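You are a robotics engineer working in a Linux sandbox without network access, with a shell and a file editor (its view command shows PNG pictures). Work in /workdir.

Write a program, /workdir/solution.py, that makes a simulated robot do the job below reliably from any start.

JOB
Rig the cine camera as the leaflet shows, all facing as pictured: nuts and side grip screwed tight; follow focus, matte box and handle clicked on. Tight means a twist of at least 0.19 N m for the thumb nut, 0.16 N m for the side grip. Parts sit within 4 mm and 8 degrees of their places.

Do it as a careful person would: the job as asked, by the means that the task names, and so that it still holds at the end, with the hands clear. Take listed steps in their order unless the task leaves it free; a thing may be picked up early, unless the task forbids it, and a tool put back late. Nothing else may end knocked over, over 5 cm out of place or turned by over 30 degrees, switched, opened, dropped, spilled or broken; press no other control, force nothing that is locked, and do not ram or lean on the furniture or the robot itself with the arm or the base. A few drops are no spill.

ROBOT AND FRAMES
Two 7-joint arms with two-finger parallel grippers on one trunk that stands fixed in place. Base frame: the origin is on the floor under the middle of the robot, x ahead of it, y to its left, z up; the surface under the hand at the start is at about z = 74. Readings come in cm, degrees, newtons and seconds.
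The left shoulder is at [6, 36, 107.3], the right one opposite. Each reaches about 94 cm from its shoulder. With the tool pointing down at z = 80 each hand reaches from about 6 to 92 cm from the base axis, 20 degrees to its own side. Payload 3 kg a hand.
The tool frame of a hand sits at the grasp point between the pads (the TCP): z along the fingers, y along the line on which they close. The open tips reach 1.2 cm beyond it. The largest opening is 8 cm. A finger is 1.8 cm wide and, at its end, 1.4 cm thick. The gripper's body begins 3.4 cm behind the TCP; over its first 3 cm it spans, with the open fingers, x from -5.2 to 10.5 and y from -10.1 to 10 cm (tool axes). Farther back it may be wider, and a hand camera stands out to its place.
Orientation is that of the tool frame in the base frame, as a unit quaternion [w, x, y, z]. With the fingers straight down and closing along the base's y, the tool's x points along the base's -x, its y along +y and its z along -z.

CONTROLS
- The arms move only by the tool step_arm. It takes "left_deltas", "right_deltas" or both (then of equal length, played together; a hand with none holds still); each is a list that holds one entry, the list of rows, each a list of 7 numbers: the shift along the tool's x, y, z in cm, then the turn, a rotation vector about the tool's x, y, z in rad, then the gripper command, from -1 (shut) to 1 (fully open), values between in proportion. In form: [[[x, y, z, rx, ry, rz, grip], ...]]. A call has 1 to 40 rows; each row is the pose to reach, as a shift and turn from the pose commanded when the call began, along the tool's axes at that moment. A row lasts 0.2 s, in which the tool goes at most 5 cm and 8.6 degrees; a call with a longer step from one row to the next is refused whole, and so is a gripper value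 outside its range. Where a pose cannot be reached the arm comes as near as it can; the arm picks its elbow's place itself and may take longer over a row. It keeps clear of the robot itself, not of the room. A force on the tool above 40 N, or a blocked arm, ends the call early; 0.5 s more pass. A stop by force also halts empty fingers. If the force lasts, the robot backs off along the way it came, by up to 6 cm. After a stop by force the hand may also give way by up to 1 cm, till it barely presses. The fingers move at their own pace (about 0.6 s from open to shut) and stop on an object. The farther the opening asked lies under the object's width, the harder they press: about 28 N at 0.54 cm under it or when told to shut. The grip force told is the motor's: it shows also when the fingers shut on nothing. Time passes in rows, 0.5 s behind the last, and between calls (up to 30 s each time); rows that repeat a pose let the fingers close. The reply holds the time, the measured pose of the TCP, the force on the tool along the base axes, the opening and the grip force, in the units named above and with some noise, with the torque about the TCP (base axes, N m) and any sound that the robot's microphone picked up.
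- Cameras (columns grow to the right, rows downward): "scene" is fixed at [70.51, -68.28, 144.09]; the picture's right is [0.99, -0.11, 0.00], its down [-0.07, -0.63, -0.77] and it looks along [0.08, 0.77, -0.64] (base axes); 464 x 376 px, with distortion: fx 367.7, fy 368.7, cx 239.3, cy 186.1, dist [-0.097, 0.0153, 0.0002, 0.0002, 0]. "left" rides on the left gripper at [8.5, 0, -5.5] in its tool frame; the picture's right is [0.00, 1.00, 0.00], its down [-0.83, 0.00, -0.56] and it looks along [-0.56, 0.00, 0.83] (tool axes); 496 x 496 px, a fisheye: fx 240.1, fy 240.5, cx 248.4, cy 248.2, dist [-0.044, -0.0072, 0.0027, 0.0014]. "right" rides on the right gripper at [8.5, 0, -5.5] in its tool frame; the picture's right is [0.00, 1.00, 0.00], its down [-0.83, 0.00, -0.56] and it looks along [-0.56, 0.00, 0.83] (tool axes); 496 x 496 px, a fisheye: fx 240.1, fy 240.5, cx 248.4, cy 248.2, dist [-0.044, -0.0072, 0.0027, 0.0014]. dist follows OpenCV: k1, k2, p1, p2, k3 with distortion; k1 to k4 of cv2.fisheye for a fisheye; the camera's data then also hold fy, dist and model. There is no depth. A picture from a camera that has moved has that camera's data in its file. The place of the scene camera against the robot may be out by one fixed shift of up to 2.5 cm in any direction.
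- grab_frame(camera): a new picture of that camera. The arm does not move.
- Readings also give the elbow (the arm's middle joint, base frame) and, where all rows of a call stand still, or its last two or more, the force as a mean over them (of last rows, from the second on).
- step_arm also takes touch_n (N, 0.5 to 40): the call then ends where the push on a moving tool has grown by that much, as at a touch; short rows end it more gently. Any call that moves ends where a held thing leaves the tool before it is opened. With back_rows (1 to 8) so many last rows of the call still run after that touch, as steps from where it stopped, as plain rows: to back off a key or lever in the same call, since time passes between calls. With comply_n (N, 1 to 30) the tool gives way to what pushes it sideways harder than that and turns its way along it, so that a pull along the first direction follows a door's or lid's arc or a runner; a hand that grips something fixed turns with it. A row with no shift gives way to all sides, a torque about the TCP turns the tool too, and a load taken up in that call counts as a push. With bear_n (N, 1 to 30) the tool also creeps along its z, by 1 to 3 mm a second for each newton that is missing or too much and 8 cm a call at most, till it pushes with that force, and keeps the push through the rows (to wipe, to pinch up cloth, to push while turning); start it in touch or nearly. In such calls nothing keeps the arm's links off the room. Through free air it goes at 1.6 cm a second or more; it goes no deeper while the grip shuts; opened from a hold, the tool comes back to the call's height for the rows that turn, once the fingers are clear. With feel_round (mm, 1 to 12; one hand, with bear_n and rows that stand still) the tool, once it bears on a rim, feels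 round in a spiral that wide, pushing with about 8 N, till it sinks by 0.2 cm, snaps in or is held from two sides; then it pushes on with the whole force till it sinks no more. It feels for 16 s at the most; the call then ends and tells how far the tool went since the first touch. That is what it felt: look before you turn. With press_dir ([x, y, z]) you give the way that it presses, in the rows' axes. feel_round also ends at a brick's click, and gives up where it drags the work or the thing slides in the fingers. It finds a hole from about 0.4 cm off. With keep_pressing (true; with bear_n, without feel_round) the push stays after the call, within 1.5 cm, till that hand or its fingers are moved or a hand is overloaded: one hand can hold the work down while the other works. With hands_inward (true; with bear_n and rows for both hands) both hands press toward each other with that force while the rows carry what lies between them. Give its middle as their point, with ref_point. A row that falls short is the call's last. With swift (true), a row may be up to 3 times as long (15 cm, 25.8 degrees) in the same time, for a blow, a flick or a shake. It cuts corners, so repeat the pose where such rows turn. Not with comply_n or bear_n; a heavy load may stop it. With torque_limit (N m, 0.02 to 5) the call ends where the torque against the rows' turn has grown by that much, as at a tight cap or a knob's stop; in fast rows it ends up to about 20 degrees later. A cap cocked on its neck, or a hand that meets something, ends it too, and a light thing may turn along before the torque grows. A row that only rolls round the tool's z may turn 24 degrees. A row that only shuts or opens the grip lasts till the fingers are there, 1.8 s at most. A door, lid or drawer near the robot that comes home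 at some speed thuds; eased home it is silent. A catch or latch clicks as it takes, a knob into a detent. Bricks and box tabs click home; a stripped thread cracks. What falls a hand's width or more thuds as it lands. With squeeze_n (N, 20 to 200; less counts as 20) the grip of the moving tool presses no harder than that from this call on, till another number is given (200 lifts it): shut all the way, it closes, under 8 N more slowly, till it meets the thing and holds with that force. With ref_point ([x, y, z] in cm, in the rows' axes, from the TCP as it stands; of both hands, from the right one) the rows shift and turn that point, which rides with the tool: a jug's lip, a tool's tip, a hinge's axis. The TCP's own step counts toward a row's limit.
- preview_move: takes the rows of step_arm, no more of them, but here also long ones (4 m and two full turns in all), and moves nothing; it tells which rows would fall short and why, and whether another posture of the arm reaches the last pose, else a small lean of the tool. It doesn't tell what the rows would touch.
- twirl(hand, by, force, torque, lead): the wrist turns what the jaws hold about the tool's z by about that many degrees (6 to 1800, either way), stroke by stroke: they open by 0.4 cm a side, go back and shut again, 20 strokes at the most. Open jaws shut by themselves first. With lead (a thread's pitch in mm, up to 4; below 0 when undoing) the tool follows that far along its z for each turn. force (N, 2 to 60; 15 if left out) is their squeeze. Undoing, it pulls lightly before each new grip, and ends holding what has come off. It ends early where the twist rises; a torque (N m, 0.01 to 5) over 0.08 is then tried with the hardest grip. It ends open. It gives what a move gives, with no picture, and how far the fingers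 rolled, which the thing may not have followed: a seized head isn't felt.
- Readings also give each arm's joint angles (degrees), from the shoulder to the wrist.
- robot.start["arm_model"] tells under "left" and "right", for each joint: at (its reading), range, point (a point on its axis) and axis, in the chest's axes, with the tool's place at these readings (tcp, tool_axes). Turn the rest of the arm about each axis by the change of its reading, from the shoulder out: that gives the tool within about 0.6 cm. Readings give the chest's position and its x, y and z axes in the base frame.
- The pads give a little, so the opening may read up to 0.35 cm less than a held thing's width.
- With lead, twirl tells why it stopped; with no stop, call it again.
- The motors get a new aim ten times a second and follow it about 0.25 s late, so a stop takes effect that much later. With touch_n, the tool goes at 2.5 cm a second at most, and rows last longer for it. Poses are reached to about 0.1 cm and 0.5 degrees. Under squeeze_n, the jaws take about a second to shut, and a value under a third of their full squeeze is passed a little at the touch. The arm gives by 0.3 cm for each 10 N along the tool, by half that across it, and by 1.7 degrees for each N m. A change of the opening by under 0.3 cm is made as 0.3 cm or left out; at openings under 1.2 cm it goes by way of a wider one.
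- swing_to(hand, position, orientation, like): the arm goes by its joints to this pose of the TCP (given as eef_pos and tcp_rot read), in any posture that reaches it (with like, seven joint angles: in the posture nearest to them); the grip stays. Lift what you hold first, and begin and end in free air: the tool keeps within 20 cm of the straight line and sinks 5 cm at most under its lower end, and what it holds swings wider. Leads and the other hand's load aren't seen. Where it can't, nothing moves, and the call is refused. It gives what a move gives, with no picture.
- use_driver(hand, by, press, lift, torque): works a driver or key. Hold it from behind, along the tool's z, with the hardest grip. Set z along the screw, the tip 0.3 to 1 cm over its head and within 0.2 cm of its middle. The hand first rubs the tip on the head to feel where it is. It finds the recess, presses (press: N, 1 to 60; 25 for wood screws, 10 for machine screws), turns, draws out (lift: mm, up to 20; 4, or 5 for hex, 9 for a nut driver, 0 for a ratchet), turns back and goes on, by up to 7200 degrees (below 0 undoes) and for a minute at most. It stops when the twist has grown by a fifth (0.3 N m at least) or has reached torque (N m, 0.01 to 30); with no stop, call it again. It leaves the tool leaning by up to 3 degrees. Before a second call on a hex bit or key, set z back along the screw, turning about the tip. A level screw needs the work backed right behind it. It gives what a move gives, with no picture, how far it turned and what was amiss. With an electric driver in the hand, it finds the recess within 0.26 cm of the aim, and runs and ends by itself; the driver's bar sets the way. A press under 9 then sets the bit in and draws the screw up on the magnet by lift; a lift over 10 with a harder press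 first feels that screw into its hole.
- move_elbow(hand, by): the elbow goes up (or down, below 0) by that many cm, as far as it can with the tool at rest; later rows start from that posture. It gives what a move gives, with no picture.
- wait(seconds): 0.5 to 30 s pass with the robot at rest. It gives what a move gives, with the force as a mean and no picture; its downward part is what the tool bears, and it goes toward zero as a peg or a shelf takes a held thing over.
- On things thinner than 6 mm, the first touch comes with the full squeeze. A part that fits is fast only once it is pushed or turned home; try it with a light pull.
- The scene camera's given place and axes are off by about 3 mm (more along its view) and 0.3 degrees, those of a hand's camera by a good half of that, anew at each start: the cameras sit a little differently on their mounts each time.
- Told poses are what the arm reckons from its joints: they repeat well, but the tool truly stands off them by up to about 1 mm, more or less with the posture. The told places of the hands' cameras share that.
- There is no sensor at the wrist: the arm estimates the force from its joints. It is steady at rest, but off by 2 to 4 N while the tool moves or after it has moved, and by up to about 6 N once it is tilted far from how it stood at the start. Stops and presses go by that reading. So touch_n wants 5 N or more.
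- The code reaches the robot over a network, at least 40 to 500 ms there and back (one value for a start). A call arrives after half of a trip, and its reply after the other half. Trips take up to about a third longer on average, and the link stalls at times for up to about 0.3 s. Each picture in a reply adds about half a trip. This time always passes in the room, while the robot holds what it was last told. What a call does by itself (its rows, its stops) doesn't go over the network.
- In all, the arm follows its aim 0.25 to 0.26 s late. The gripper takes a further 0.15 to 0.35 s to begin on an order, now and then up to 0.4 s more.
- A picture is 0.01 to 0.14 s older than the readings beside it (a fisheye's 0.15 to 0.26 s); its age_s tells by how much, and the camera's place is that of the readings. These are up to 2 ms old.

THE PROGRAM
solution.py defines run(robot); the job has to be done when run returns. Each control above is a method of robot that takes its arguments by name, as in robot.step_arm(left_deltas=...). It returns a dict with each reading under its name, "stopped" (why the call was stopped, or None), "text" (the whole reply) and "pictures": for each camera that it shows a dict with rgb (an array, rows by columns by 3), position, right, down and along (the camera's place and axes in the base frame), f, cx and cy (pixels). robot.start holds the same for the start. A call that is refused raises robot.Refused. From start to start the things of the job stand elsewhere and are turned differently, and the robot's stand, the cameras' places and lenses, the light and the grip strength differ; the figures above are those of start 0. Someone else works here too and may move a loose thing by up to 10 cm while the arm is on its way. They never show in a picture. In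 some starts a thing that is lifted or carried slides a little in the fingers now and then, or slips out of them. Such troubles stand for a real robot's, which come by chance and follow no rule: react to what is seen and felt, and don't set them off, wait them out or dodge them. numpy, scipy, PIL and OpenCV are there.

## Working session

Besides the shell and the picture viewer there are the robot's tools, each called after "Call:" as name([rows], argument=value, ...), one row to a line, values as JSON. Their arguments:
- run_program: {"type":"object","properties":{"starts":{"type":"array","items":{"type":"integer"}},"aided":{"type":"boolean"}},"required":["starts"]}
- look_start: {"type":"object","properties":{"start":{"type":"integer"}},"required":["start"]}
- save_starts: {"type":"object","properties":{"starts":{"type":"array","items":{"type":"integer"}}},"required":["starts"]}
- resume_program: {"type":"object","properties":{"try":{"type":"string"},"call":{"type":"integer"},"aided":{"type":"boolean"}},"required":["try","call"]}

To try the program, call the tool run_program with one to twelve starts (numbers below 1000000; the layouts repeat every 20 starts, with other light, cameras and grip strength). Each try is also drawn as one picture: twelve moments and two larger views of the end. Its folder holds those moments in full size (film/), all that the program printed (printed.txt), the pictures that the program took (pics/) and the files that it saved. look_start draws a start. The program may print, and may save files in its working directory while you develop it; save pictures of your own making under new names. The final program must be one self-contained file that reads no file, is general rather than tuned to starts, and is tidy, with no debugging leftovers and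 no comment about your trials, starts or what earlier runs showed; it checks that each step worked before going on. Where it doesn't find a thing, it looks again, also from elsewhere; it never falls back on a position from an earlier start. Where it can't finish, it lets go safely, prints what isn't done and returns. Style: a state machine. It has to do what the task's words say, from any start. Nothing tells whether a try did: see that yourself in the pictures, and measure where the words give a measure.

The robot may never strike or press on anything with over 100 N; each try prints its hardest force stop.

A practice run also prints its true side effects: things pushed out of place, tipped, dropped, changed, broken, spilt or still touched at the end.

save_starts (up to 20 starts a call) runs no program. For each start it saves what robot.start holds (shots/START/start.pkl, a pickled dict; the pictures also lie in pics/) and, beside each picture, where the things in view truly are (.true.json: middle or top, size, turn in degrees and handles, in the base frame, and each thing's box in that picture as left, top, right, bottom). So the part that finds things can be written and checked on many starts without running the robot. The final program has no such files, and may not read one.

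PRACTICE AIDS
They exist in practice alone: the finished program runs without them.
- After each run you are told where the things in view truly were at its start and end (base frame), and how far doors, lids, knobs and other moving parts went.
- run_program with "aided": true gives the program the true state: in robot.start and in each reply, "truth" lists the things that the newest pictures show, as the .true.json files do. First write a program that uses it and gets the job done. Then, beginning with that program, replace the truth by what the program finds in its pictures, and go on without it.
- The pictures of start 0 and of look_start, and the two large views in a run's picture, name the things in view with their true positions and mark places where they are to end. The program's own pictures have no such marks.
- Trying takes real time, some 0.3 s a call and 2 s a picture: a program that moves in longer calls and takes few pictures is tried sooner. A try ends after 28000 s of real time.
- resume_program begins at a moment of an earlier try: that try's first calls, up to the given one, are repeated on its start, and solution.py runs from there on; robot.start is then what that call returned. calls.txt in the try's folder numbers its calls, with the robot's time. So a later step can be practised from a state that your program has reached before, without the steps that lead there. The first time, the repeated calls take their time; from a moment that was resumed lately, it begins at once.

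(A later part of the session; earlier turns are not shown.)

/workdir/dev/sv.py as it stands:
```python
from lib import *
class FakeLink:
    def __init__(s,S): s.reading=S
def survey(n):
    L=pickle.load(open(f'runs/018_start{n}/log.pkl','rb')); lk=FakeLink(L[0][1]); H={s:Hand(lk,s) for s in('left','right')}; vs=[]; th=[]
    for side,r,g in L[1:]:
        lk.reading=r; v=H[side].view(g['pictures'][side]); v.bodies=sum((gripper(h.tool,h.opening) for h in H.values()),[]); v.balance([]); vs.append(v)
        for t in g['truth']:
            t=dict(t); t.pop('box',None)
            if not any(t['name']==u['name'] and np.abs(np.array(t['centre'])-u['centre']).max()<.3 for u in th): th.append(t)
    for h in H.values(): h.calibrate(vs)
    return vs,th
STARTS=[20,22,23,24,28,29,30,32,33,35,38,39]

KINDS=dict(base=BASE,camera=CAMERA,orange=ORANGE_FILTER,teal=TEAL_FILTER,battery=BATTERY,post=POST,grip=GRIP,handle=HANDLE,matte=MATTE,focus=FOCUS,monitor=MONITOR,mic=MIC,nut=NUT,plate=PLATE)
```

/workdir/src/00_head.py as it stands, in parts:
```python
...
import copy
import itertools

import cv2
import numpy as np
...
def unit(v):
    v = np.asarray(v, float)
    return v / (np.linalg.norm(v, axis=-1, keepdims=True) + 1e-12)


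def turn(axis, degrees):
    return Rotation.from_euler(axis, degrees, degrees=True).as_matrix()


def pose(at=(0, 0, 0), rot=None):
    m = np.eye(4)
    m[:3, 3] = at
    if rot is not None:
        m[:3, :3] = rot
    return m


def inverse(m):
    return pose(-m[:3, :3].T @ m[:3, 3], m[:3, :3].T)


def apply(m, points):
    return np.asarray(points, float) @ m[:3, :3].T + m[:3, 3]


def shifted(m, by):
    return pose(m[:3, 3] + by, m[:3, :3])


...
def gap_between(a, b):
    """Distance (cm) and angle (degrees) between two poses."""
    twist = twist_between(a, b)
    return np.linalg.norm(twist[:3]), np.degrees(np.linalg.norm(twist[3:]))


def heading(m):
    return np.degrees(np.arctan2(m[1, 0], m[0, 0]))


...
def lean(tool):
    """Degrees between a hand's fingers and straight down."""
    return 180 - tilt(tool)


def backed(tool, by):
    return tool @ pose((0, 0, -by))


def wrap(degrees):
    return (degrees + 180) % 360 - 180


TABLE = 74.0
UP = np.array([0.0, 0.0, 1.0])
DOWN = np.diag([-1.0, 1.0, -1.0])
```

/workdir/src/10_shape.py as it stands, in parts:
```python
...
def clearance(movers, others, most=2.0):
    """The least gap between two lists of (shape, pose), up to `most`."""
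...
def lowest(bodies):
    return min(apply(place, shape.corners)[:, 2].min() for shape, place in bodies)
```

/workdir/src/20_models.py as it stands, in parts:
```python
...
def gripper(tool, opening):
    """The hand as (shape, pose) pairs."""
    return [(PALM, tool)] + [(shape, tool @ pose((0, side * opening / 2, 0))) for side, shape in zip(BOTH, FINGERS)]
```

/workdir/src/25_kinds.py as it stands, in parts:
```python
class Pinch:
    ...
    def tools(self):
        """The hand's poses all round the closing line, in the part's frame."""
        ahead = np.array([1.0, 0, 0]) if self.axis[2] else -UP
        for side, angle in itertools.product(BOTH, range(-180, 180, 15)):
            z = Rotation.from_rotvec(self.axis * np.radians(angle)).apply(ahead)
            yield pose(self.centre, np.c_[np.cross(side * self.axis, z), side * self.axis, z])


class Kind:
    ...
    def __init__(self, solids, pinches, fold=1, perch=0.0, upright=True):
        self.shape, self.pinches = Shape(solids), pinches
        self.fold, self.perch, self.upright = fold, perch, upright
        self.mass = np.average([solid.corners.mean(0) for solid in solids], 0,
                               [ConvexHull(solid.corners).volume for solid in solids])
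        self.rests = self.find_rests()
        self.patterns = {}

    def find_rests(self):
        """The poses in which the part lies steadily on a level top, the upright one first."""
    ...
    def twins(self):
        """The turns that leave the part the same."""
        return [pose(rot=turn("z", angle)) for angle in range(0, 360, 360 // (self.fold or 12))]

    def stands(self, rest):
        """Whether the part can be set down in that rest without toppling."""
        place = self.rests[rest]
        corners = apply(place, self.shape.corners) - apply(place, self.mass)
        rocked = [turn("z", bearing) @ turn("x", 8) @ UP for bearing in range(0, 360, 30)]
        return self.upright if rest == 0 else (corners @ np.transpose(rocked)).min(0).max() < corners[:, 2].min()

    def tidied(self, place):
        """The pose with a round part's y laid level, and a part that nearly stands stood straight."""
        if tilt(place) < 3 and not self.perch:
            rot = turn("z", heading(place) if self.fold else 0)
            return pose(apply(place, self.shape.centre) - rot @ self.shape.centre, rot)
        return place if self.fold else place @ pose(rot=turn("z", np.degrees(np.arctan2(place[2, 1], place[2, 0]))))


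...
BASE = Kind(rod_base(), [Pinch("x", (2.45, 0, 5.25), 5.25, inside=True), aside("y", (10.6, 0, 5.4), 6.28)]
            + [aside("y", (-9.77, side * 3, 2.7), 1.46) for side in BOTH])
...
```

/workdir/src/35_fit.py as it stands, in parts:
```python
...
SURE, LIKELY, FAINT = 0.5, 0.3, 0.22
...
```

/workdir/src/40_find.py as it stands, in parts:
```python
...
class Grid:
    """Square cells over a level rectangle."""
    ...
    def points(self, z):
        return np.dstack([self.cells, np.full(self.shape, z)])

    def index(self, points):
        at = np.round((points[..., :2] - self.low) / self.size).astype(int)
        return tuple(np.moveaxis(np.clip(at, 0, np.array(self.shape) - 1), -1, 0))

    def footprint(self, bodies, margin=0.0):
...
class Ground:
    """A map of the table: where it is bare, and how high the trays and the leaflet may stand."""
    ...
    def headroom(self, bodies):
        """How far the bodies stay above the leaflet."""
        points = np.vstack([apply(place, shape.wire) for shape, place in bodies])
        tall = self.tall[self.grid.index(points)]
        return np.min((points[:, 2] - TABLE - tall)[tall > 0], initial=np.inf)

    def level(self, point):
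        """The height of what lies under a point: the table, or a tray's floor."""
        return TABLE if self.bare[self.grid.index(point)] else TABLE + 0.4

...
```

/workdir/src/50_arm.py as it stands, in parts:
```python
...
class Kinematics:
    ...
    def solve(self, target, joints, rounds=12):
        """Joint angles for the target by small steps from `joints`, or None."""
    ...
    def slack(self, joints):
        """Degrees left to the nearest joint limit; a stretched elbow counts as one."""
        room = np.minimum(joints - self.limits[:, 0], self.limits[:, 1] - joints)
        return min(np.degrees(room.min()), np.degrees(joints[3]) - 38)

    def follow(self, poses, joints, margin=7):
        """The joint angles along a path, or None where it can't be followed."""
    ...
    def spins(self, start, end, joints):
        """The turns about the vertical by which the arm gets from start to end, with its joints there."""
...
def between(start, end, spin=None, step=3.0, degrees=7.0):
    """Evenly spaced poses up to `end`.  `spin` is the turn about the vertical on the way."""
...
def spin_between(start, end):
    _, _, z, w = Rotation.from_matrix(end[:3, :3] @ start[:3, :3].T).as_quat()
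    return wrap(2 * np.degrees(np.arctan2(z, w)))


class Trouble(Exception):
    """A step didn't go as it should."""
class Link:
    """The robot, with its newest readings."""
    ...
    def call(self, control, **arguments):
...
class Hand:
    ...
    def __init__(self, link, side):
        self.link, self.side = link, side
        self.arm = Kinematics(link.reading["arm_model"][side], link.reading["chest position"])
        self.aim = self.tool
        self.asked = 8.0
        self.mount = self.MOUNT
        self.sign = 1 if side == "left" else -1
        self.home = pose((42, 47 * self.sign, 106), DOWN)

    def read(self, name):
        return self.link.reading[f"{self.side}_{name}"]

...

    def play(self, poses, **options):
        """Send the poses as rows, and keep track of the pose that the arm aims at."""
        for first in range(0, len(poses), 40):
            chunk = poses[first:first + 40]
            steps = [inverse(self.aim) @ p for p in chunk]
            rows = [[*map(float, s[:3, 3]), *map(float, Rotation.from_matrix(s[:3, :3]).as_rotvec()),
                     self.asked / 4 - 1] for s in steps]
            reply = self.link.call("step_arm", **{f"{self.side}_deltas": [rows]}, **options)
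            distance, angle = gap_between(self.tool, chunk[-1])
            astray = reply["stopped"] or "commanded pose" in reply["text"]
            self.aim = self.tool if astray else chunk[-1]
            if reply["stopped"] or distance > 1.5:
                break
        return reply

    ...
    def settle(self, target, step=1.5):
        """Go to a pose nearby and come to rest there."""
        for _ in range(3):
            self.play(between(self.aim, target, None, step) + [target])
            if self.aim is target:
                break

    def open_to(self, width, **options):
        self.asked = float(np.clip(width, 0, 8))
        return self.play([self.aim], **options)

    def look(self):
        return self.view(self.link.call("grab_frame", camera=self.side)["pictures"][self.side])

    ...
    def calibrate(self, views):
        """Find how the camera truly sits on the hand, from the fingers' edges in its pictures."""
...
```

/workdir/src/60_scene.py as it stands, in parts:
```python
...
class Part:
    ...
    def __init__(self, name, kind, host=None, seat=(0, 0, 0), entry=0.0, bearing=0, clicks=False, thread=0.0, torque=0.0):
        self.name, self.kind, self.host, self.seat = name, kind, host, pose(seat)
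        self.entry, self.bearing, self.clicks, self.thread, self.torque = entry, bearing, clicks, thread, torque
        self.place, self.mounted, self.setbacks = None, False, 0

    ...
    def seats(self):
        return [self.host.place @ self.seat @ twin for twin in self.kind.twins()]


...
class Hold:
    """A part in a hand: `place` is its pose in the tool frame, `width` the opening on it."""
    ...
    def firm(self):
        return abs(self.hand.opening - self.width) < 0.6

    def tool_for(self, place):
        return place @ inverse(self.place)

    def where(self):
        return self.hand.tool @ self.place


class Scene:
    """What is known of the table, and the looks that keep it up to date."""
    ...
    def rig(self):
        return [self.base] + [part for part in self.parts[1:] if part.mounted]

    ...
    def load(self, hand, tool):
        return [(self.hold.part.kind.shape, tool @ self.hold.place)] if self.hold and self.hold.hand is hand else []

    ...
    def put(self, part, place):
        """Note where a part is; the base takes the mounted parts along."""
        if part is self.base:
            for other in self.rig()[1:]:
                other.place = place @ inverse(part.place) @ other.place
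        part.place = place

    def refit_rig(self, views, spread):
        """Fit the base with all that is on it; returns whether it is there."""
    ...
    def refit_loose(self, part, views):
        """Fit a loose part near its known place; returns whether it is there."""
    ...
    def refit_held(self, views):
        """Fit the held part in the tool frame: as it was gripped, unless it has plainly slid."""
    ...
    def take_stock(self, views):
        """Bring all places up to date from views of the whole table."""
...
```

```bash
cd /workdir && cat > src/70_plan.py <<'E'


# ---------------------------------------------------------------- planning

STANDOFF = 7.0


class Move:
    """A hand takes a part with its tool at `grip` in the part's frame, and brings it to `goal`."""

    def __init__(self, hand, pinch, grip, goal, mounts):
        self.hand, self.pinch, self.grip, self.goal, self.mounts = hand, pinch, grip, goal, mounts
        self.opening = self.parting = self.path = None


class Planner:
    """Chooses hands, grips, places and routes that keep clear of everything known."""

    def __init__(self, scene):
        self.scene = scene
        self.random = np.random.default_rng(0)

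    def grips(self, kind, place, floor):
        """The grips open to a part at that place, drawn back as far as the floor asks."""
        for number, (pinch, grip) in enumerate(kind.grips):
            tool = place @ grip
            if lean(tool) < 62 and abs(tool[2, 1]) < 0.38:
                short = floor + 0.15 - lowest(gripper(tool, pinch.openings[-1]))
                if short < 0.9 * -tool[2, 2]:
                    yield number, pinch, backed(grip, max(0, short / -tool[2, 2]))

    def opening(self, hand, part, place, pinch, grip, margin):
        """The widest opening at which the hand gets to the grip and away again, or None."""
        scene = self.scene
        others = scene.bodies(part) + gripper(scene.other(hand).home, 8)
        for opening in pinch.openings:
            bodies = [body for by in (0, 2, 4.5, STANDOFF) for body in gripper(backed(place @ grip, by), opening)]
            if clearance(bodies, others, margin) >= margin and scene.ground.headroom(bodies) > 0 \
                    and clearance(bodies, [(part.kind.shape, place)], 0.03) >= 0.03:
                return opening
        return None

    def works(self, part, place, move):
        """Whether the move can be made; notes the openings for taking and for letting go."""
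        move.opening = self.opening(move.hand, part, place, move.pinch, move.grip, 0.2)
        move.parting = move.opening and self.opening(move.hand, part, move.goal, move.pinch, move.grip, 0.04)
        return move.parting and move.hand.reaches(place @ move.grip) and move.hand.reaches(move.goal @ move.grip)

    def effort(self, part, hand, *tools):
        """A price for holding the hand at these poses; after setbacks chance has a say in it."""
        return sum(0.1 * lean(tool) + hand.strain(tool) for tool in tools) + self.random.uniform(0, 3 * part.setbacks)

    def mounting(self, part, place):
        """A move that takes the part from that place straight to its seat, or None."""
        options = []
        for _, pinch, grip in self.grips(part.kind, place, self.scene.ground.level(place[:3, 3])):
            if pinch.mounts and lean(grip) <= part.leeway:
                for seat, hand in itertools.product(part.seats(), self.scene.hands):
                    watch = abs(wrap(heading(inverse(self.scene.base.place) @ seat @ grip) - part.bearing))
                    cost = self.effort(part, hand, place @ grip, seat @ grip) + 0.2 * lean(grip) + 0.04 * watch \
                        + abs(spin_between(place, seat)) * (0.1 if part.kind.fold else 0.01)
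                    options.append((cost, Move(hand, pinch, grip, seat, True)))
        options.sort(key=lambda option: option[0])
        return next((move for _, move in options[:60] if self.works(part, place, move)), None)

    def hops(self, part):
        """For each rest how many more regrasps it takes to mount the part, and the grips it allows."""
        kind = part.kind
        allowed = [{number: grip for number, _, grip in self.grips(kind, rest, 0)} for rest in kind.rests]
        hops = {rest: 0 for rest, grips in enumerate(allowed) if kind.stands(rest)
                and any(kind.grips[n][0].mounts and lean(grips[n]) <= part.leeway for n in grips)}
        for count in (1, 2):
            hops = {rest: count for rest, grips in enumerate(allowed)
                    if kind.stands(rest) and any(grips.keys() & allowed[done] for done in hops)} | hops
        return hops, allowed

    def spots(self, part, hand):
        """Free places on the table, the handiest first."""
        ground = self.scene.ground
        free = distance_transform_edt(~ground.grid.footprint(self.scene.bodies(part)))[::5, ::5] * ground.grid.size
        cells, room = ground.grid.cells[::5, ::5], ground.room[::5, ::5]
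        cost = 0.5 * np.maximum(np.linalg.norm(cells - hand.shoulder, axis=-1) - 64, 0) - np.minimum(free, 12) \
            - np.minimum(room, 7) + 0.15 * np.linalg.norm(cells - part.place[:2, 3], axis=-1)
        fit = (room > 3) & (free > 5)
        return cells[fit][np.argsort(cost[fit])[:8]]

    def parking(self, part):
        """A move that sets the part down where it can be taken better, or None."""
        kind, ground = part.kind, self.scene.ground
        hops, allowed = self.hops(part)
        options = []
        for number, pinch, grip in self.grips(kind, part.place, ground.level(part.place[:3, 3])):
            for rest, hand in itertools.product(hops, self.scene.hands):
                if number in allowed[rest]:
                    drawn = max(grip, allowed[rest][number], key=lambda g: np.linalg.norm(g[:3, 3] - pinch.centre))
                    cost = 20 * hops[rest] + self.effort(part, hand, part.place @ drawn) \
                        + 0.1 * lean(kind.rests[rest] @ drawn) + 3 * np.linalg.norm(drawn[:3, 3] - pinch.centre)
                    options.append((cost, hand, pinch, drawn, rest))
        options.sort(key=lambda option: option[0])
        takes = (option[1:] for option in options if self.opening(option[1], part, part.place, *option[2:4], 0.2)
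                 and option[1].reaches(part.place @ option[3]))
        for hand, pinch, grip, rest in itertools.islice(takes, 4):
            for spot in self.spots(part, hand):
                goals = [pose((*spot, TABLE), turn("z", yaw)) @ kind.rests[rest] for yaw in range(0, 360, 30)]
                for goal in sorted(goals, key=lambda goal: abs(spin_between(part.place @ grip, goal @ grip))):
                    move = Move(hand, pinch, grip, goal, False)
                    if ground.margin(apply(goal, kind.shape.corners)) > 0.5 and self.works(part, part.place, move) \
                            and (hops[rest] or self.mounting(part, goal)):
                        return move
        return None

    def route(self, hand, end):
        """Poses from the hand's aim to `end`: up, across over everything, and down."""
        scene, start = self.scene, hand.aim
        others = scene.bodies() + gripper(scene.other(hand).tool, 8)
        step = 3.0 if scene.load(hand, start) else 4.5

        def movers(tool):
            return gripper(tool, hand.opening) + scene.load(hand, tool)

        def clear(tool, floor):
            bodies = movers(tool)
            return lowest(bodies) > floor and clearance(bodies, others, 1.5) >= 1.5 \
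                and (scene.ground is None or scene.ground.headroom(bodies) > 1.5)

        for spin, _ in hand.arm.spins(start, end, hand.joints):
            far = np.linalg.norm((end - start)[:2, 3]) > 4 or abs(spin) > 25
            for height in np.arange(max(start[2, 3], end[2, 3]), 120, 2.0):
                first, last = (pose((*tool[:2, 3], height), tool[:3, :3]) for tool in (start, end))
                across = between(first, last, spin, step, 8)
                if all(clear(tool, TABLE + (11.5 if far else 1.5)) for tool in [first] + across):
                    path = between(start, first, 0, step) + [first] + across + [last] + between(last, end, 0, 3) + [end]
                    if hand.arm.follow(path, hand.joints, 3):
                        return path
                    break
        raise Trouble(f"the {hand.side} hand finds no way")

    # The base is first brought to where both hands can work on it.

    def base_room(self):
        """A map of the distance to the loose parts and the leaflet, and points that cover the base."""
        scene, grid = self.scene, self.scene.ground.grid
        taken = grid.footprint(scene.bodies(*scene.rig())) | (scene.ground.tall > 0) | (scene.ground.top == 0)
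        wire = BASE.shape.wire
        return distance_transform_edt(~taken) * grid.size, wire[np.unique(np.round(wire[:, :2] / 1.5), axis=0, return_index=True)[1]]

    def base_price(self, cells, yaw, room, cover):
        """How ill the base would stand at these places: out of reach, cramped or on a tray."""
        ground, spin = self.scene.ground, turn("z", yaw)[:2, :2].T
        sole = np.array([(x, y) for x in np.linspace(-10.5, 13.4, 13) for y in (-5, 5)] + [(9.4, -9.1), (12.5, -9.1)])
        margin = ground.margin(cells[:, None] + sole @ spin)
        gap = room[ground.grid.index(cells[:, None] + cover[:, :2] @ spin)].min(-1)
        reach = np.max([np.linalg.norm(cells + at @ spin - hand.shoulder, axis=-1)
                        for hand in self.scene.hands for at in np.array([(-8, 0), (11, 0)])], 0)
        return 0.5 * np.maximum(reach - 72, 0) + 0.05 * abs(wrap(yaw + 90)) + 2 * np.maximum(2.5 - margin, 0) \
            + np.maximum(4 - gap, 0) + 30 * (margin < 0.6) + 30 * (gap < 1.2)

    def base_goal(self):
        """The best place for the base, or None where it stands well enough."""
        grid, place = self.scene.ground.grid, self.scene.base.place
        room, cover = self.base_room()
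        cells = grid.cells[(np.abs(grid.cells - (62, 0)) < (20, 22)).all(-1)]
        prices = {yaw: self.base_price(cells, yaw, room, cover) for yaw in range(-180, 180, 10)}
        yaw = min(prices, key=lambda yaw: prices[yaw].min())
        if self.base_price(place[None, :2, 3], heading(place), room, cover)[0] < prices[yaw].min() + 2:
            return None
        return pose((*cells[prices[yaw].argmin()], TABLE), turn("z", yaw))

    def base_paths(self, goal):
        """Ways for the base to its goal, turning either way, the roomier one first."""
        grid, place = self.scene.ground.grid, self.scene.base.place
        room, cover = self.base_room()
        short = wrap(heading(goal) - heading(place))
        found = []
        for spin in (short, short - np.copysign(360, short))[:1 + (abs(short) > 100)]:
            ends = np.array([(*place[:2, 3], 0), (*goal[:2, 3], spin)])
            tries = []
            for _ in range(400):
                shares = np.sort(self.random.uniform(-0.4, 1.4, (2, 2)).clip(0, 1), axis=0)[:, [0, 0, 1]]
                middle = ends[0] + shares * (ends[1] - ends[0]) + self.random.normal(size=(2, 3)) * (3, 2, 0)
                corners = np.vstack([ends[0], middle, ends[1]])
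                track = np.vstack([np.linspace(a, b, int(np.linalg.norm((b - a) / (1.5, 1.5, 6))) + 2)[1:]
                                   for a, b in zip(corners, corners[1:])])
                spun = np.exp(1j * np.radians(track[:, 2:] + heading(place))) * (cover[:, 0] + 1j * cover[:, 1])
                gaps = room[grid.index(track[:, None, :2] + np.stack([spun.real, spun.imag], -1))].min(-1)
                tries.append((np.sum(1 + 60 * np.exp(-1.2 * gaps) + 300 * (gaps < 0.6)) + 2 * (track[:, 0] - ends[:, 0].max()).clip(0).sum(), track))
            found.append(min(tries, key=lambda pair: pair[0]))
        return [[pose((x, y, TABLE), turn("z", heading(place) + spin)) for x, y, spin in track]
                for _, track in sorted(found, key=lambda pair: pair[0])]

    def base_move(self, goal):
        """A move that carries the base to its goal or, out of reach for that, drags it nearer."""
        base = self.scene.base
        nearer = shifted(base.place, 10 * unit(goal[:3, 3] - base.place[:3, 3]))
        ways = [(True, path) for path in self.base_paths(goal)] + [(False, between(base.place, nearer, 0, 1.0))]
        for lifts, path in ways:
            options = [(self.effort(base, hand, base.place @ grip, path[-1] @ grip) + 0.5 * lean(grip), hand, pinch, grip)
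                       for _, pinch, grip in self.grips(BASE, base.place, TABLE + (3.9 if lifts else 1.0))
                       for hand in self.scene.hands if pinch.inside == lifts and lean(grip) < (20 if lifts else 35)]
            for _, hand, pinch, grip in sorted(options, key=lambda option: option[0]):
                move = Move(hand, pinch, grip, path[-1], False)
                move.path, others = path, self.scene.bodies(*self.scene.rig())
                if self.works(base, base.place, move) \
                        and hand.arm.follow([place @ grip for place in path], hand.reaches(base.place @ grip)[0]) \
                        and all(clearance(gripper(place @ grip, 5), others, 0.5) >= 0.5 for place in path):
                    return move
        return None
E
cat > src/80_job.py <<'E'


# ---------------------------------------------------------------- the state machine

STATIONS = [[((50, 38), 0), ((68, 38), 0), ((68, 12), 0), ((50, 12), 0)],
            [((44, 54), 0), ((62, 52), 40), ((58, 28), -60), ((72, 24), 0), ((62, 2), 0), ((44, 4), -30)]]
SEATED = 0.2


class Job:
    """Each state is a method that does its step, checks it and returns the next state."""

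    def __init__(self, robot):
        self.link = Link(robot)
        self.scene = Scene(self.link)
        self.planner = Planner(self.scene)
        self.part, self.move = self.scene.base, None
        self.stations = 0

    def run(self):
        state = self.survey
        while state:
            try:
                state = state()
            except Trouble as trouble:
                print(f"{self.part.name}: {trouble}")
                self.part.setbacks += 1
                state = self.recover if self.part.setbacks <= 8 else None
        self.finish()

    # Motions that several states share.

    def go(self, hand, poses, **options):
        """Play the poses; a stop, a shortfall or a lost load is trouble."""
        reply = hand.play(poses, **options)
        self.check_hold()
        if reply["stopped"] or gap_between(hand.tool, poses[-1])[0] > 1.0:
            raise Trouble(f"the {hand.side} hand was held up: {reply['stopped']}")

    def travel(self, hand, end):
        other = self.scene.other(hand)
        if gap_between(other.tool, other.home)[0] > 3 and end is not hand.home:
            self.travel(other, other.home)
        self.go(hand, self.planner.route(hand, end))

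    def check_hold(self):
        hold = self.scene.hold
        if hold and not hold.firm():
            self.scene.hold = None
            if hold.part is not self.scene.base:
                hold.part.place = None
            raise Trouble("it slipped out of the fingers")

    def let_go(self, opening):
        hold = self.scene.hold
        self.scene.put(hold.part, hold.where())
        self.scene.hold = None
        hold.hand.open_to(opening)
        self.go(hold.hand, between(hold.hand.aim, backed(hold.hand.aim, 1.5), 0, 0.75)
                + between(backed(hold.hand.aim, 1.5), backed(hold.hand.aim, STANDOFF), 0, 2) + [backed(hold.hand.aim, STANDOFF)])

    def height(self):
        """How far the held part is above its seat."""
        return (inverse(self.move.goal) @ self.scene.hold.where())[2, 3]

    def over_goal(self, height):
        return self.scene.hold.tool_for(self.move.goal @ pose((0, 0, height)))

    # The states.

    def survey(self):
        """Look over the whole table, from other stations each time, and find all things."""
        scene, views = self.scene, []
        for hand in scene.hands:
            for (x, y), yaw in STATIONS[self.stations % len(STATIONS)]:
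                tool = pose((x, hand.sign * y, 103), turn("z", hand.sign * yaw) @ DOWN)
                hanging = lowest(gripper(tool, 8) + scene.load(hand, tool))
                top = max((apply(place, shape.corners)[:, 2].max() for shape, place in scene.bodies()), default=0)
                self.travel(hand, shifted(tool, max(0, top + 3 - hanging) * UP))
                views.append(scene.look(hand))
        if scene.ground is None:
            for hand in scene.hands:
                hand.calibrate(views)
        scene.take_stock(views)
        if self.part.place is None:
            self.stations += 1
            raise Trouble("it isn't to be seen")
        return self.bring if scene.hold else self.choose

    def choose(self):
        """Go on with the leaflet's next part."""
        self.part = next((part for part in self.scene.parts if not part.mounted), self.part)
        if self.part.mounted:
            return None
        return self.survey if self.part.place is None else self.plan

    def plan(self):
        part, planner = self.part, self.planner
        if part is self.scene.base:
            goal = planner.base_goal() if part.setbacks < 5 else None
            self.move = None if goal is None else planner.base_move(goal)
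            if self.move is None:
                part.mounted = True
                return self.choose
        else:
            self.move = planner.mounting(part, part.place) or planner.parking(part)
            if self.move is None:
                raise Trouble("no hand can take it as it lies")
        return self.approach

    def approach(self):
        """Stand the open hand off the part and make sure of the part's place."""
        part, move, hand = self.part, self.move, self.move.hand
        planned = part.place
        hand.open_to(move.opening)
        self.travel(hand, backed(planned @ move.grip, STANDOFF))
        if not self.scene.refit_loose(part, [self.scene.look(hand)]):
            raise Trouble("it is no longer where it was seen")
        part.place = min((part.place @ twin for twin in part.kind.twins()), key=lambda place: gap_between(place, planned)[1])
        distance, angle = gap_between(planned, part.place)
        return self.plan if distance > 1.2 or angle > 20 else self.grasp

    def grasp(self):
        part, move, hand = self.part, self.move, self.move.hand
        tool = part.place @ move.grip
        self.go(hand, between(hand.aim, backed(tool, STANDOFF - 1)))
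        hand.play(between(hand.aim, backed(tool, 1), 0, 0.5) + between(backed(tool, 1), tool, 0, 0.25) + [tool], touch_n=7)
        if gap_between(hand.tool, tool)[0] > 0.4:
            raise Trouble("the fingers met something on the way to it")
        hand.open_to(8 if move.pinch.inside else 0)
        if abs(hand.opening - move.pinch.width) > 0.5:
            hand.open_to(move.opening)
            raise Trouble("the fingers didn't close on it")
        self.scene.hold = Hold(hand, part)
        if move.path:
            return self.shift_base
        self.go(hand, between(hand.aim, shifted(hand.aim, 2.4 * UP), 0, 0.8))
        return self.bring

    def shift_base(self):
        """Carry the base just over the trays' rims, or drag it, and see where it has come to stand."""
        move, hand, hold = self.move, self.move.hand, self.scene.hold
        lift = 2.3 * UP * move.pinch.inside
        self.go(hand, between(hand.aim, shifted(hand.aim, lift), 0, 0.4)
                + [shifted(hold.tool_for(place), lift) for place in move.path])
        self.go(hand, between(hand.aim, hold.tool_for(move.goal), 0, 0.4) + [hold.tool_for(move.goal)])
        self.let_go(move.parting)
        if not self.scene.refit_rig([self.scene.look(hand)], 0.8):
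            raise Trouble("it isn't where it was set down")
        return self.choose

    def bring(self):
        return self.align if self.move.mounts else self.set_down

    def set_down(self):
        """Put the part on a free spot of the table, to take it anew."""
        scene, move, hand = self.scene, self.move, self.move.hand
        self.travel(hand, shifted(scene.hold.tool_for(move.goal), 5 * UP))
        scene.refit_held([scene.look(hand)])
        tool = scene.hold.tool_for(move.goal)
        self.go(hand, between(hand.aim, shifted(tool, 1.5 * UP), None, 1.0))
        hand.play(between(hand.aim, shifted(tool, -0.6 * UP), 0, 0.15), touch_n=6)
        self.check_hold()
        hand.aim = shifted(hand.tool, 0.03 * UP)
        self.let_go(move.parting)
        self.part.place = self.part.kind.tidied(self.part.place)
        if not scene.refit_loose(self.part, [scene.look(hand)]):
            raise Trouble("it didn't stay where it was set down")
        return self.plan

    def align(self):
        """Hover over the seat and look, till the part hangs right above it."""
        scene, part, move, hand = self.scene, self.part, self.move, self.move.hand
        views = []
        for attempt in range(5):
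            move.goal = min(part.seats(), key=lambda seat: gap_between(seat, move.goal)[1])
            hover = self.over_goal(part.entry + (0.6 if attempt else 3.5))
            if attempt:
                self.go(hand, between(hand.aim, hover, None, 0.5) + [hover], touch_n=8)
            else:
                self.travel(hand, hover)
            views = views[-1:] + [scene.look(hand)]
            if not scene.refit_rig(views, 0.15 if attempt else 0.4):
                raise Trouble("the rig is no longer where it was seen")
            if part.host is not scene.base:
                fit = scene.fit(part.host, part.host.place, views, (0.08, 0.08, 0.05, 0.4, 0.4, 0.8))
                part.host.place = fit.place if fit.merit > FAINT else part.host.place
            if not scene.refit_held(views):
                raise Trouble("it isn't to be seen in the fingers")
            move.goal = min(part.seats(), key=lambda seat: gap_between(seat, move.goal)[1])
            distance, angle = gap_between(hand.tool, self.over_goal(part.entry + 0.6))
            if attempt and distance < 0.4 and angle < 2.5:
                return self.insert
        raise Trouble("it doesn't come to hang over its seat")

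    def insert(self):
        """Lower the part onto its seat; where it lands on a rim, feel for the way in."""
        part, hand = self.part, self.move.hand
        hand.settle(self.over_goal(part.entry + 0.35))
        marks = [hand.aim] + [self.over_goal(z) for z in (part.entry - 0.3, min(part.entry - 0.3, part.thread + 0.5), part.thread - 0.45)]
        hand.play([tool for a, b, step in zip(marks, marks[1:], (0.15, 0.5, 0.15)) for tool in between(a, b, 0, step)], touch_n=7)
        self.check_hold()
        if self.height() > part.thread + SEATED:
            down = -hand.aim[:3, :3].T @ self.move.goal[:3, 2]
            hand.play([hand.aim] * 2, feel_round=4, bear_n=12, press_dir=down.tolist())
            hand.aim = hand.tool
            self.check_hold()
        if self.height() > part.thread + SEATED:
            raise Trouble("it doesn't go onto its seat")
        return self.click if part.clicks else self.screw if part.torque else self.release

    def click(self):
        """Push the part home till its catch is heard."""
        hand = self.move.hand
        rest = hand.tool
        for depth in (1.15, 1.6):
            reply = hand.play(between(hand.aim, shifted(rest, -depth * UP), 0, 0.15), touch_n=30)
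            hand.play(between(hand.aim, shifted(rest, -0.1 * UP), 0, 0.5))
            self.check_hold()
            if re.search("snap|click", reply["text"]):
                return self.release
        raise Trouble("it didn't click")

    def screw(self):
        """Turn the part till it is tight."""
        part, hand = self.part, self.move.hand
        for _ in range(8):
            reply = self.link.call("twirl", hand=hand.side, by=720, force=20, torque=part.torque, lead=1.5)
            hand.aim, hand.asked = hand.tool, hand.opening
            if "rose to the torque" in reply["text"]:
                return self.release
        self.let_go(self.move.parting)
        raise Trouble("it doesn't come tight")

    def release(self):
        """Let go, and see that the part sits at its seat."""
        scene, part, hand = self.scene, self.part, self.move.hand
        if not part.torque:
            hand.aim = shifted(hand.tool, 0.03 * UP)
        self.let_go(self.move.parting)
        part.place = self.move.goal
        views = [scene.look(hand)]
        fit = scene.fit(part, part.place, views, (0.15, 0.15, 0.15, 1.5, 1.5, 1.5))
        distance, angle = gap_between(fit.place, self.move.goal)
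        part.place = fit.place
        if fit.merit < FAINT or distance > 0.35 or angle > 5:
            raise Trouble("it doesn't sit at its seat")
        part.place, part.mounted = self.move.goal, True
        return self.choose

    def recover(self):
        """After trouble: lift the hand clear, and see anew where everything is."""
        if self.move:
            hand = self.move.hand
            hand.aim = hand.tool
            away = shifted(hand.aim, 4 * UP) if self.scene.hold else backed(hand.aim, 4)
            if self.scene.hold and self.part is self.scene.base:
                hand.play(between(hand.aim, shifted(hand.aim, -3 * UP), 0, 0.3), touch_n=25)
                self.let_go(self.move.parting)
            elif hand.aim[2, 3] < 100:
                hand.play(between(hand.aim, away, 0, 0.8))
        return self.survey

    def finish(self):
        """Put down what is held, take both hands clear and tell what is left to do."""
        for hand in self.scene.hands:
            try:
                self.travel(hand, hand.home)
            except Trouble as trouble:
                print(trouble)
        left = [part.name for part in self.scene.parts[1:] if not part.mounted]
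        print("Not done: " + ", ".join(left) if left else "The camera is rigged.")


def run(robot):
    Job(robot).run()
E
python3 - <<'E'
def sub(f,a,b):
    s=open(f).read(); assert a in s,(f,a); open(f,'w').write(s.replace(a,b))
sub('src/00_head.py',"import itertools\n","import itertools\nimport re\n")
sub('src/25_kinds.py',"        self.rests = self.find_rests()\n","""        self.rests = [self.tidied(rest) for rest in self.find_rests()]
        self.grips = [(pinch, twin @ tool) for pinch in pinches for tool in pinch.tools()
                      for twin in self.twins()[:1 if fold else 6]]
""")
sub('src/60_scene.py',"        self.place, self.mounted","        self.leeway = 1 if torque else 47 if kind.fold == 2 else 17\n        self.place, self.mounted")
sub('src/50_arm.py',"        self.home = pose((42, 47 * self.sign, 106), DOWN)\n","""        self.shoulder = self.arm.points[0, :2]
        self.home = pose((42, 47 * self.sign, 106), DOWN)
        self.home_joints = next((joints for _, joints in self.arm.spins(self.tool, self.home, self.joints)), self.joints)
""")
sub('src/50_arm.py',"    def play(self",'''    def reaches(self, tool):
        """The joint angles at that pose, in a list that is empty where the arm can't get there from above."""
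        above = pose((*tool[:2, 3], max(100, tool[2, 3] + STANDOFF)), tool[:3, :3])
        tracks = (self.arm.follow(between(above, tool, 0, 8), joints)
                  for _, joints in self.arm.spins(self.home, above, self.home_joints))
        return [track[-1] for track in itertools.islice(filter(None, tracks), 1)]

    def strain(self, tool):
        """A price for reaching far, or for turning the wrist near its stops."""
        out = tool[:2, 3] - self.shoulder
        wrist = wrap(heading(tool) + 180 - np.degrees(np.arctan2(out[1], out[0])) + 45 * self.sign)
        return 0.05 * np.linalg.norm(out) + 0.4 * max(0, np.linalg.norm(out) - 68) + 0.04 * max(0, abs(wrist) - 100)

    def play(self''')
E
cat > dev/t7.py <<'E'
from sv import *
# kinematic prediction against the logs
for n in (20,29):
    L=pickle.load(open(f'runs/018_start{n}/log.pkl','rb')); lk=FakeLink(L[0][1]); H={s:Hand(lk,s) for s in('left','right')}
    for side,r,g in L[1:]:
        lk.reading=r; h=H[side]; j=h.reaches(h.tool); t=h.tool; out=t[:2,3]-h.shoulder
        print(side,np.round(t[:3,3]),np.round(np.degrees(h.joints)),np.round(np.degrees(j[0])) if j else None,np.round(wrap(heading(t) + 180 - np.degrees(np.arctan2(out[1], out[0])))))
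    print(np.degrees(H['left'].arm.limits[6]),np.degrees(H['right'].arm.limits[6]))
E
python3 dev/t7.py
```

```text
left [ 50.  38. 103.] [  2. -16.  -4. 142.  -1.  54.  -2.] [  2. -16.  -4. 142.  -2.  53.  -1.] -2.0
right [ 50. -12. 103.] [ 13.  -5.  16. 131.   2.  54.  27.] [ 10.  -6.  18. 131.   2.  54.  27.] -28.0
left [ 50.  12. 103.] [ 14.  -5.  15. 131.   2.  54.  28.] [ 12.  -5.  16. 131.   2.  54.  27.] 29.0
right [ 50. -38. 103.] [ -0. -16.  -2. 142.  -1.  54.  -2.] [  0. -16.  -3. 142.  -1.  53.  -2.] 3.0
left [ 68.  12. 103.] [12. 23. 11. 94. -5. 64. 24.] [14. 23.  9. 94. -4. 64. 23.] 21.0
right [ 68. -38. 103.] [  0.  14.  -2. 106.   1.  60.  -2.] [  2.  14.  -4. 106.   1.  60.  -3.] 2.0
left [ 68.  38. 103.] [ -5.  15.   3. 106.  -1.  60.  -1.] [  4.  14.  -6. 106.   2.  60.  -3.] -2.0
right [ 68. -12. 103.] [16. 22.  6. 94. -2. 64. 23.] [12. 23. 11. 94. -5. 64. 24.] -21.0
[-209.  119.] [-209.  119.]
left [ 50.  38. 103.] [  7. -16.  -9. 142.  -3.  53.  -0.] [  8. -16. -11. 142.  -3.  53.   0.] -2.0
right [ 50. -12. 103.] [  4.  -6.  25. 131.   3.  54.  26.] [  1.  -6.  27. 131.   3.  54.  26.] -28.0
left [ 50.  12. 103.] [ 19.  -5.   9. 131.   1.  54.  28.] [ 18.  -5.  10. 131.   1.  54.  28.] 29.0
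right [ 50. -38. 103.] [ -8. -16.   5. 142.   2.  53.  -4.] [ -8. -16.   5. 142.   2.  53.  -4.] 3.0
left [ 68.  12. 103.] [16. 22.  6. 94. -2. 64. 23.] [20. 22.  2. 94. -1. 63. 22.] 21.0
right [ 68. -38. 103.] [ -7.  15.   6. 106.  -2.  60.  -1.] [ -7.  15.   5. 106.  -2.  60.  -1.] 2.0
left [ 68.  38. 103.] [ -0.  15.  -2. 106.   1.  60.  -2.] [ 10.  15. -13. 106.   4.  60.  -4.] -2.0
right [ 68. -12. 103.] [10. 23. 13. 94. -6. 64. 24.] [ 4. 23. 20. 94. -9. 64. 26.] -21.0
[-209.  119.] [-209.  119.]
```

```bash
cd /workdir && cat > dev/mock.py <<'E'
from sv import *
import os
class Mock:
    class Refused(Exception): pass
    def __init__(s,start):
        s.start=start; s.r={k:v for k,v in start.items() if k!='pictures'}; lk=FakeLink(start); s.H={h:Hand(lk,h) for h in('left','right')}; s.aim={h:s.H[h].tool for h in s.H}; s.j={h:s.H[h].joints for h in s.H}; s.t=0
        s.r.update(stopped=None,text='snap rose to the torque')
    def step_arm(s,left_deltas=None,right_deltas=None,**o):
        h='left' if left_deltas else 'right'; rows=(left_deltas or right_deltas)[0]; assert 1<=len(rows)<=40
        a=s.aim[h]; prev=a; s.t+=.8+.2*len(rows)
        for r in rows:
            T=a@pose(r[:3],Rotation.from_rotvec(r[3:6]).as_matrix()); d,g=gap_between(prev,T); assert d<=5 and g<=8.6,(d,g); prev=T
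            j=s.H[h].arm.solve(T,s.j[h]); assert j is not None and s.H[h].arm.slack(j)>0,('ik',np.round(T[:3,3]),j); s.j[h]=j
        s.aim[h]=T; q=Rotation.from_matrix(T[:3,:3]).as_quat(); w=(r[6]+1)*4; m=s.job.move
        if m and m.hand.side==h and (w==0 or w==8 and m.pinch.inside): w=m.pinch.width
        s.r=dict(s.r); s.r.update({h+'_eef_pos':T[:3,3],h+'_tcp_rot':[q[3],*q[:3]],h+'_joint angles':np.degrees(s.j[h]),h+'_grip_width':w}); return s.r
    def twirl(s,**o): return s.r
def test(n,verbose):
    L=pickle.load(open(f'runs/018_start{n}/log.pkl','rb')); rb=Mock(L[0][1]); job=Job(rb); rb.job=job; sc=job.scene; cache=f'dev/stock{n}.pkl'
    if not os.path.exists(cache):
        vs,th=survey(n); sc.take_stock(vs); pickle.dump(([p.place for p in sc.parts],sc.ground.__dict__|{'grid':0}),open(cache,'wb'))
    pl,g=pickle.load(open(cache,'rb')); sc.ground=Ground.__new__(Ground); sc.ground.__dict__.update(g); sc.ground.grid=Grid((20,-80),(115,80),.7)
    for p,T in zip(sc.parts,pl): p.place=T
    if 'HOOK' in globals(): HOOK(job)
    sc.look=lambda h:None; sc.refit_rig=sc.refit_loose=sc.refit_held=lambda *a:True; sc.take_stock=lambda v:None
    class F: merit=1
    def fit(part,guess,*a): f=F(); f.place=guess; return f
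    sc.fit=fit; plan=job.plan; out=[]
    def plan2():
        t0=time.time(); r=plan(); m=job.move; p=job.part
        if m:
            B=sc.base.place; s='%s %s %s lean %.0f/%.0f op %.1f/%.1f goal %s %.0f cam %.0f (%.1fs)'%(p.name,m.hand.side[0],'mount' if m.mounts else 'MOVE',lean(p.place@m.grip),lean(m.goal@m.grip),m.opening,m.parting,np.round(m.goal[:3,3]),heading(m.goal),heading(inverse(B)@m.goal@m.grip),time.time()-t0)
            if m.path: s+=' from %s %.0f n%d inside %s'%(np.round(p.place[:2,3]),heading(p.place),len(m.path),m.pinch.inside)
            if verbose or not m.mounts or lean(p.place@m.grip)>3 or abs(wrap(heading(inverse(B)@m.goal@m.grip)-p.bearing))>20: print('  ',s,flush=True)
        return r
    job.plan=plan2; t0=time.time(); print('start',n); job.run(); print('   sim %.0f cpu %.0f'%(rb.t,time.time()-t0))
if __name__=='__main__':
    for a in sys.argv[1:]: test(int(a),len(sys.argv)==2)
E
OMP_NUM_THREADS=1 OPENBLAS_NUM_THREADS=1 python3 dev/mock.py 29
```

```text
start 29
   rod base r MOVE lean 0/0 op 4.3/4.3 goal [ 46. -11.  74.] -90 cam -101 (0.8s) from [58. -9.] 101 n33 inside True
   follow focus l MOVE lean 13/6 op 7.2/7.2 goal [47. 41. 75.] 24 cam -156 (0.0s)
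   follow focus l MOVE lean 31/60 op 7.2/7.2 goal [47. 44. 74.] 30 cam -60 (0.1s)
   follow focus l mount lean 0/0 op 3.8/2.3 goal [46. -7. 76.] -90 cam 90 (0.0s)
   side grip r mount lean 0/0 op 4.9/4.9 goal [ 38. -22.  75.] -0 cam -90 (0.0s)
   cage post r mount lean 0/0 op 3.6/3.6 goal [ 42. -16.  78.] -0 cam -90 (0.1s)
   cage post r mount lean 0/0 op 3.6/3.6 goal [ 50. -16.  78.] 30 cam 90 (0.1s)
   cine camera l mount lean 0/0 op 7.5/7.5 goal [ 46. -14.  78.] -90 cam 180 (0.0s)
cine camera: the right hand finds no way
cine camera: the right hand finds no way
cine camera: the right hand finds no way
cine camera: the right hand finds no way
cine camera: the right hand finds no way
cine camera: the right hand finds no way
cine camera: the right hand finds no way
cine camera: the right hand finds no way
cine camera: the right hand finds no way
the right hand finds no way
Not done: cine camera, matte box, teal filter, orange filter, top plate, thumb nut, thumb nut, microphone, battery, top handle, field monitor
   sim 241 cpu 2
```

```bash
cd /workdir && cat > dev/t8.py <<'E'
from mock import *
import mock
orig=Planner.route
def route(self,hand,end):
    try: return orig(self,hand,end)
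    except Trouble:
        print(np.round(np.degrees(hand.joints)),np.round(hand.aim[:3,3]),heading(hand.aim),[(s,np.round(np.degrees(j))) for s,j in hand.arm.spins(hand.aim,end,hand.joints)])
        j=hand.joints
        for p in between(hand.aim,end,spin_between(hand.aim,end),8,25): j=hand.arm.solve(p,j); print(np.round(np.degrees(j)))
        sys.exit()
Planner.route=route
test(29,False)
E
OMP_NUM_THREADS=1 OPENBLAS_NUM_THREADS=1 python3 dev/t8.py
```

```text
start 29
   rod base r MOVE lean 0/0 op 4.3/4.3 goal [ 46. -11.  74.] -90 cam -101 (0.8s) from [58. -9.] 101 n33 inside True
   follow focus l MOVE lean 13/6 op 7.2/7.2 goal [47. 41. 75.] 24 cam -156 (0.0s)
   follow focus l MOVE lean 31/60 op 7.2/7.2 goal [47. 44. 74.] 30 cam -60 (0.1s)
[ -98.   -8.  123.  140.   12.   36. -165.] [ 50. -16.  91.] -2.016390869922345e-15 []
[ -93.    3.  113.  145.   -5.   37. -133.]
[-103.   15.  118.  147.  -20.   42. -104.]
[-115.   22.  125.  149.  -25.   46.  -83.]
[-125.   27.  130.  151.  -26.   50.  -64.]
[-134.   31.  135.  152.  -27.   54.  -46.]
[-143.   34.  139.  151.  -26.   58.  -30.]
[-151.   36.  142.  151.  -25.   61.  -14.]
[-158.   37.  144.  149.  -23.   64.    2.]
```

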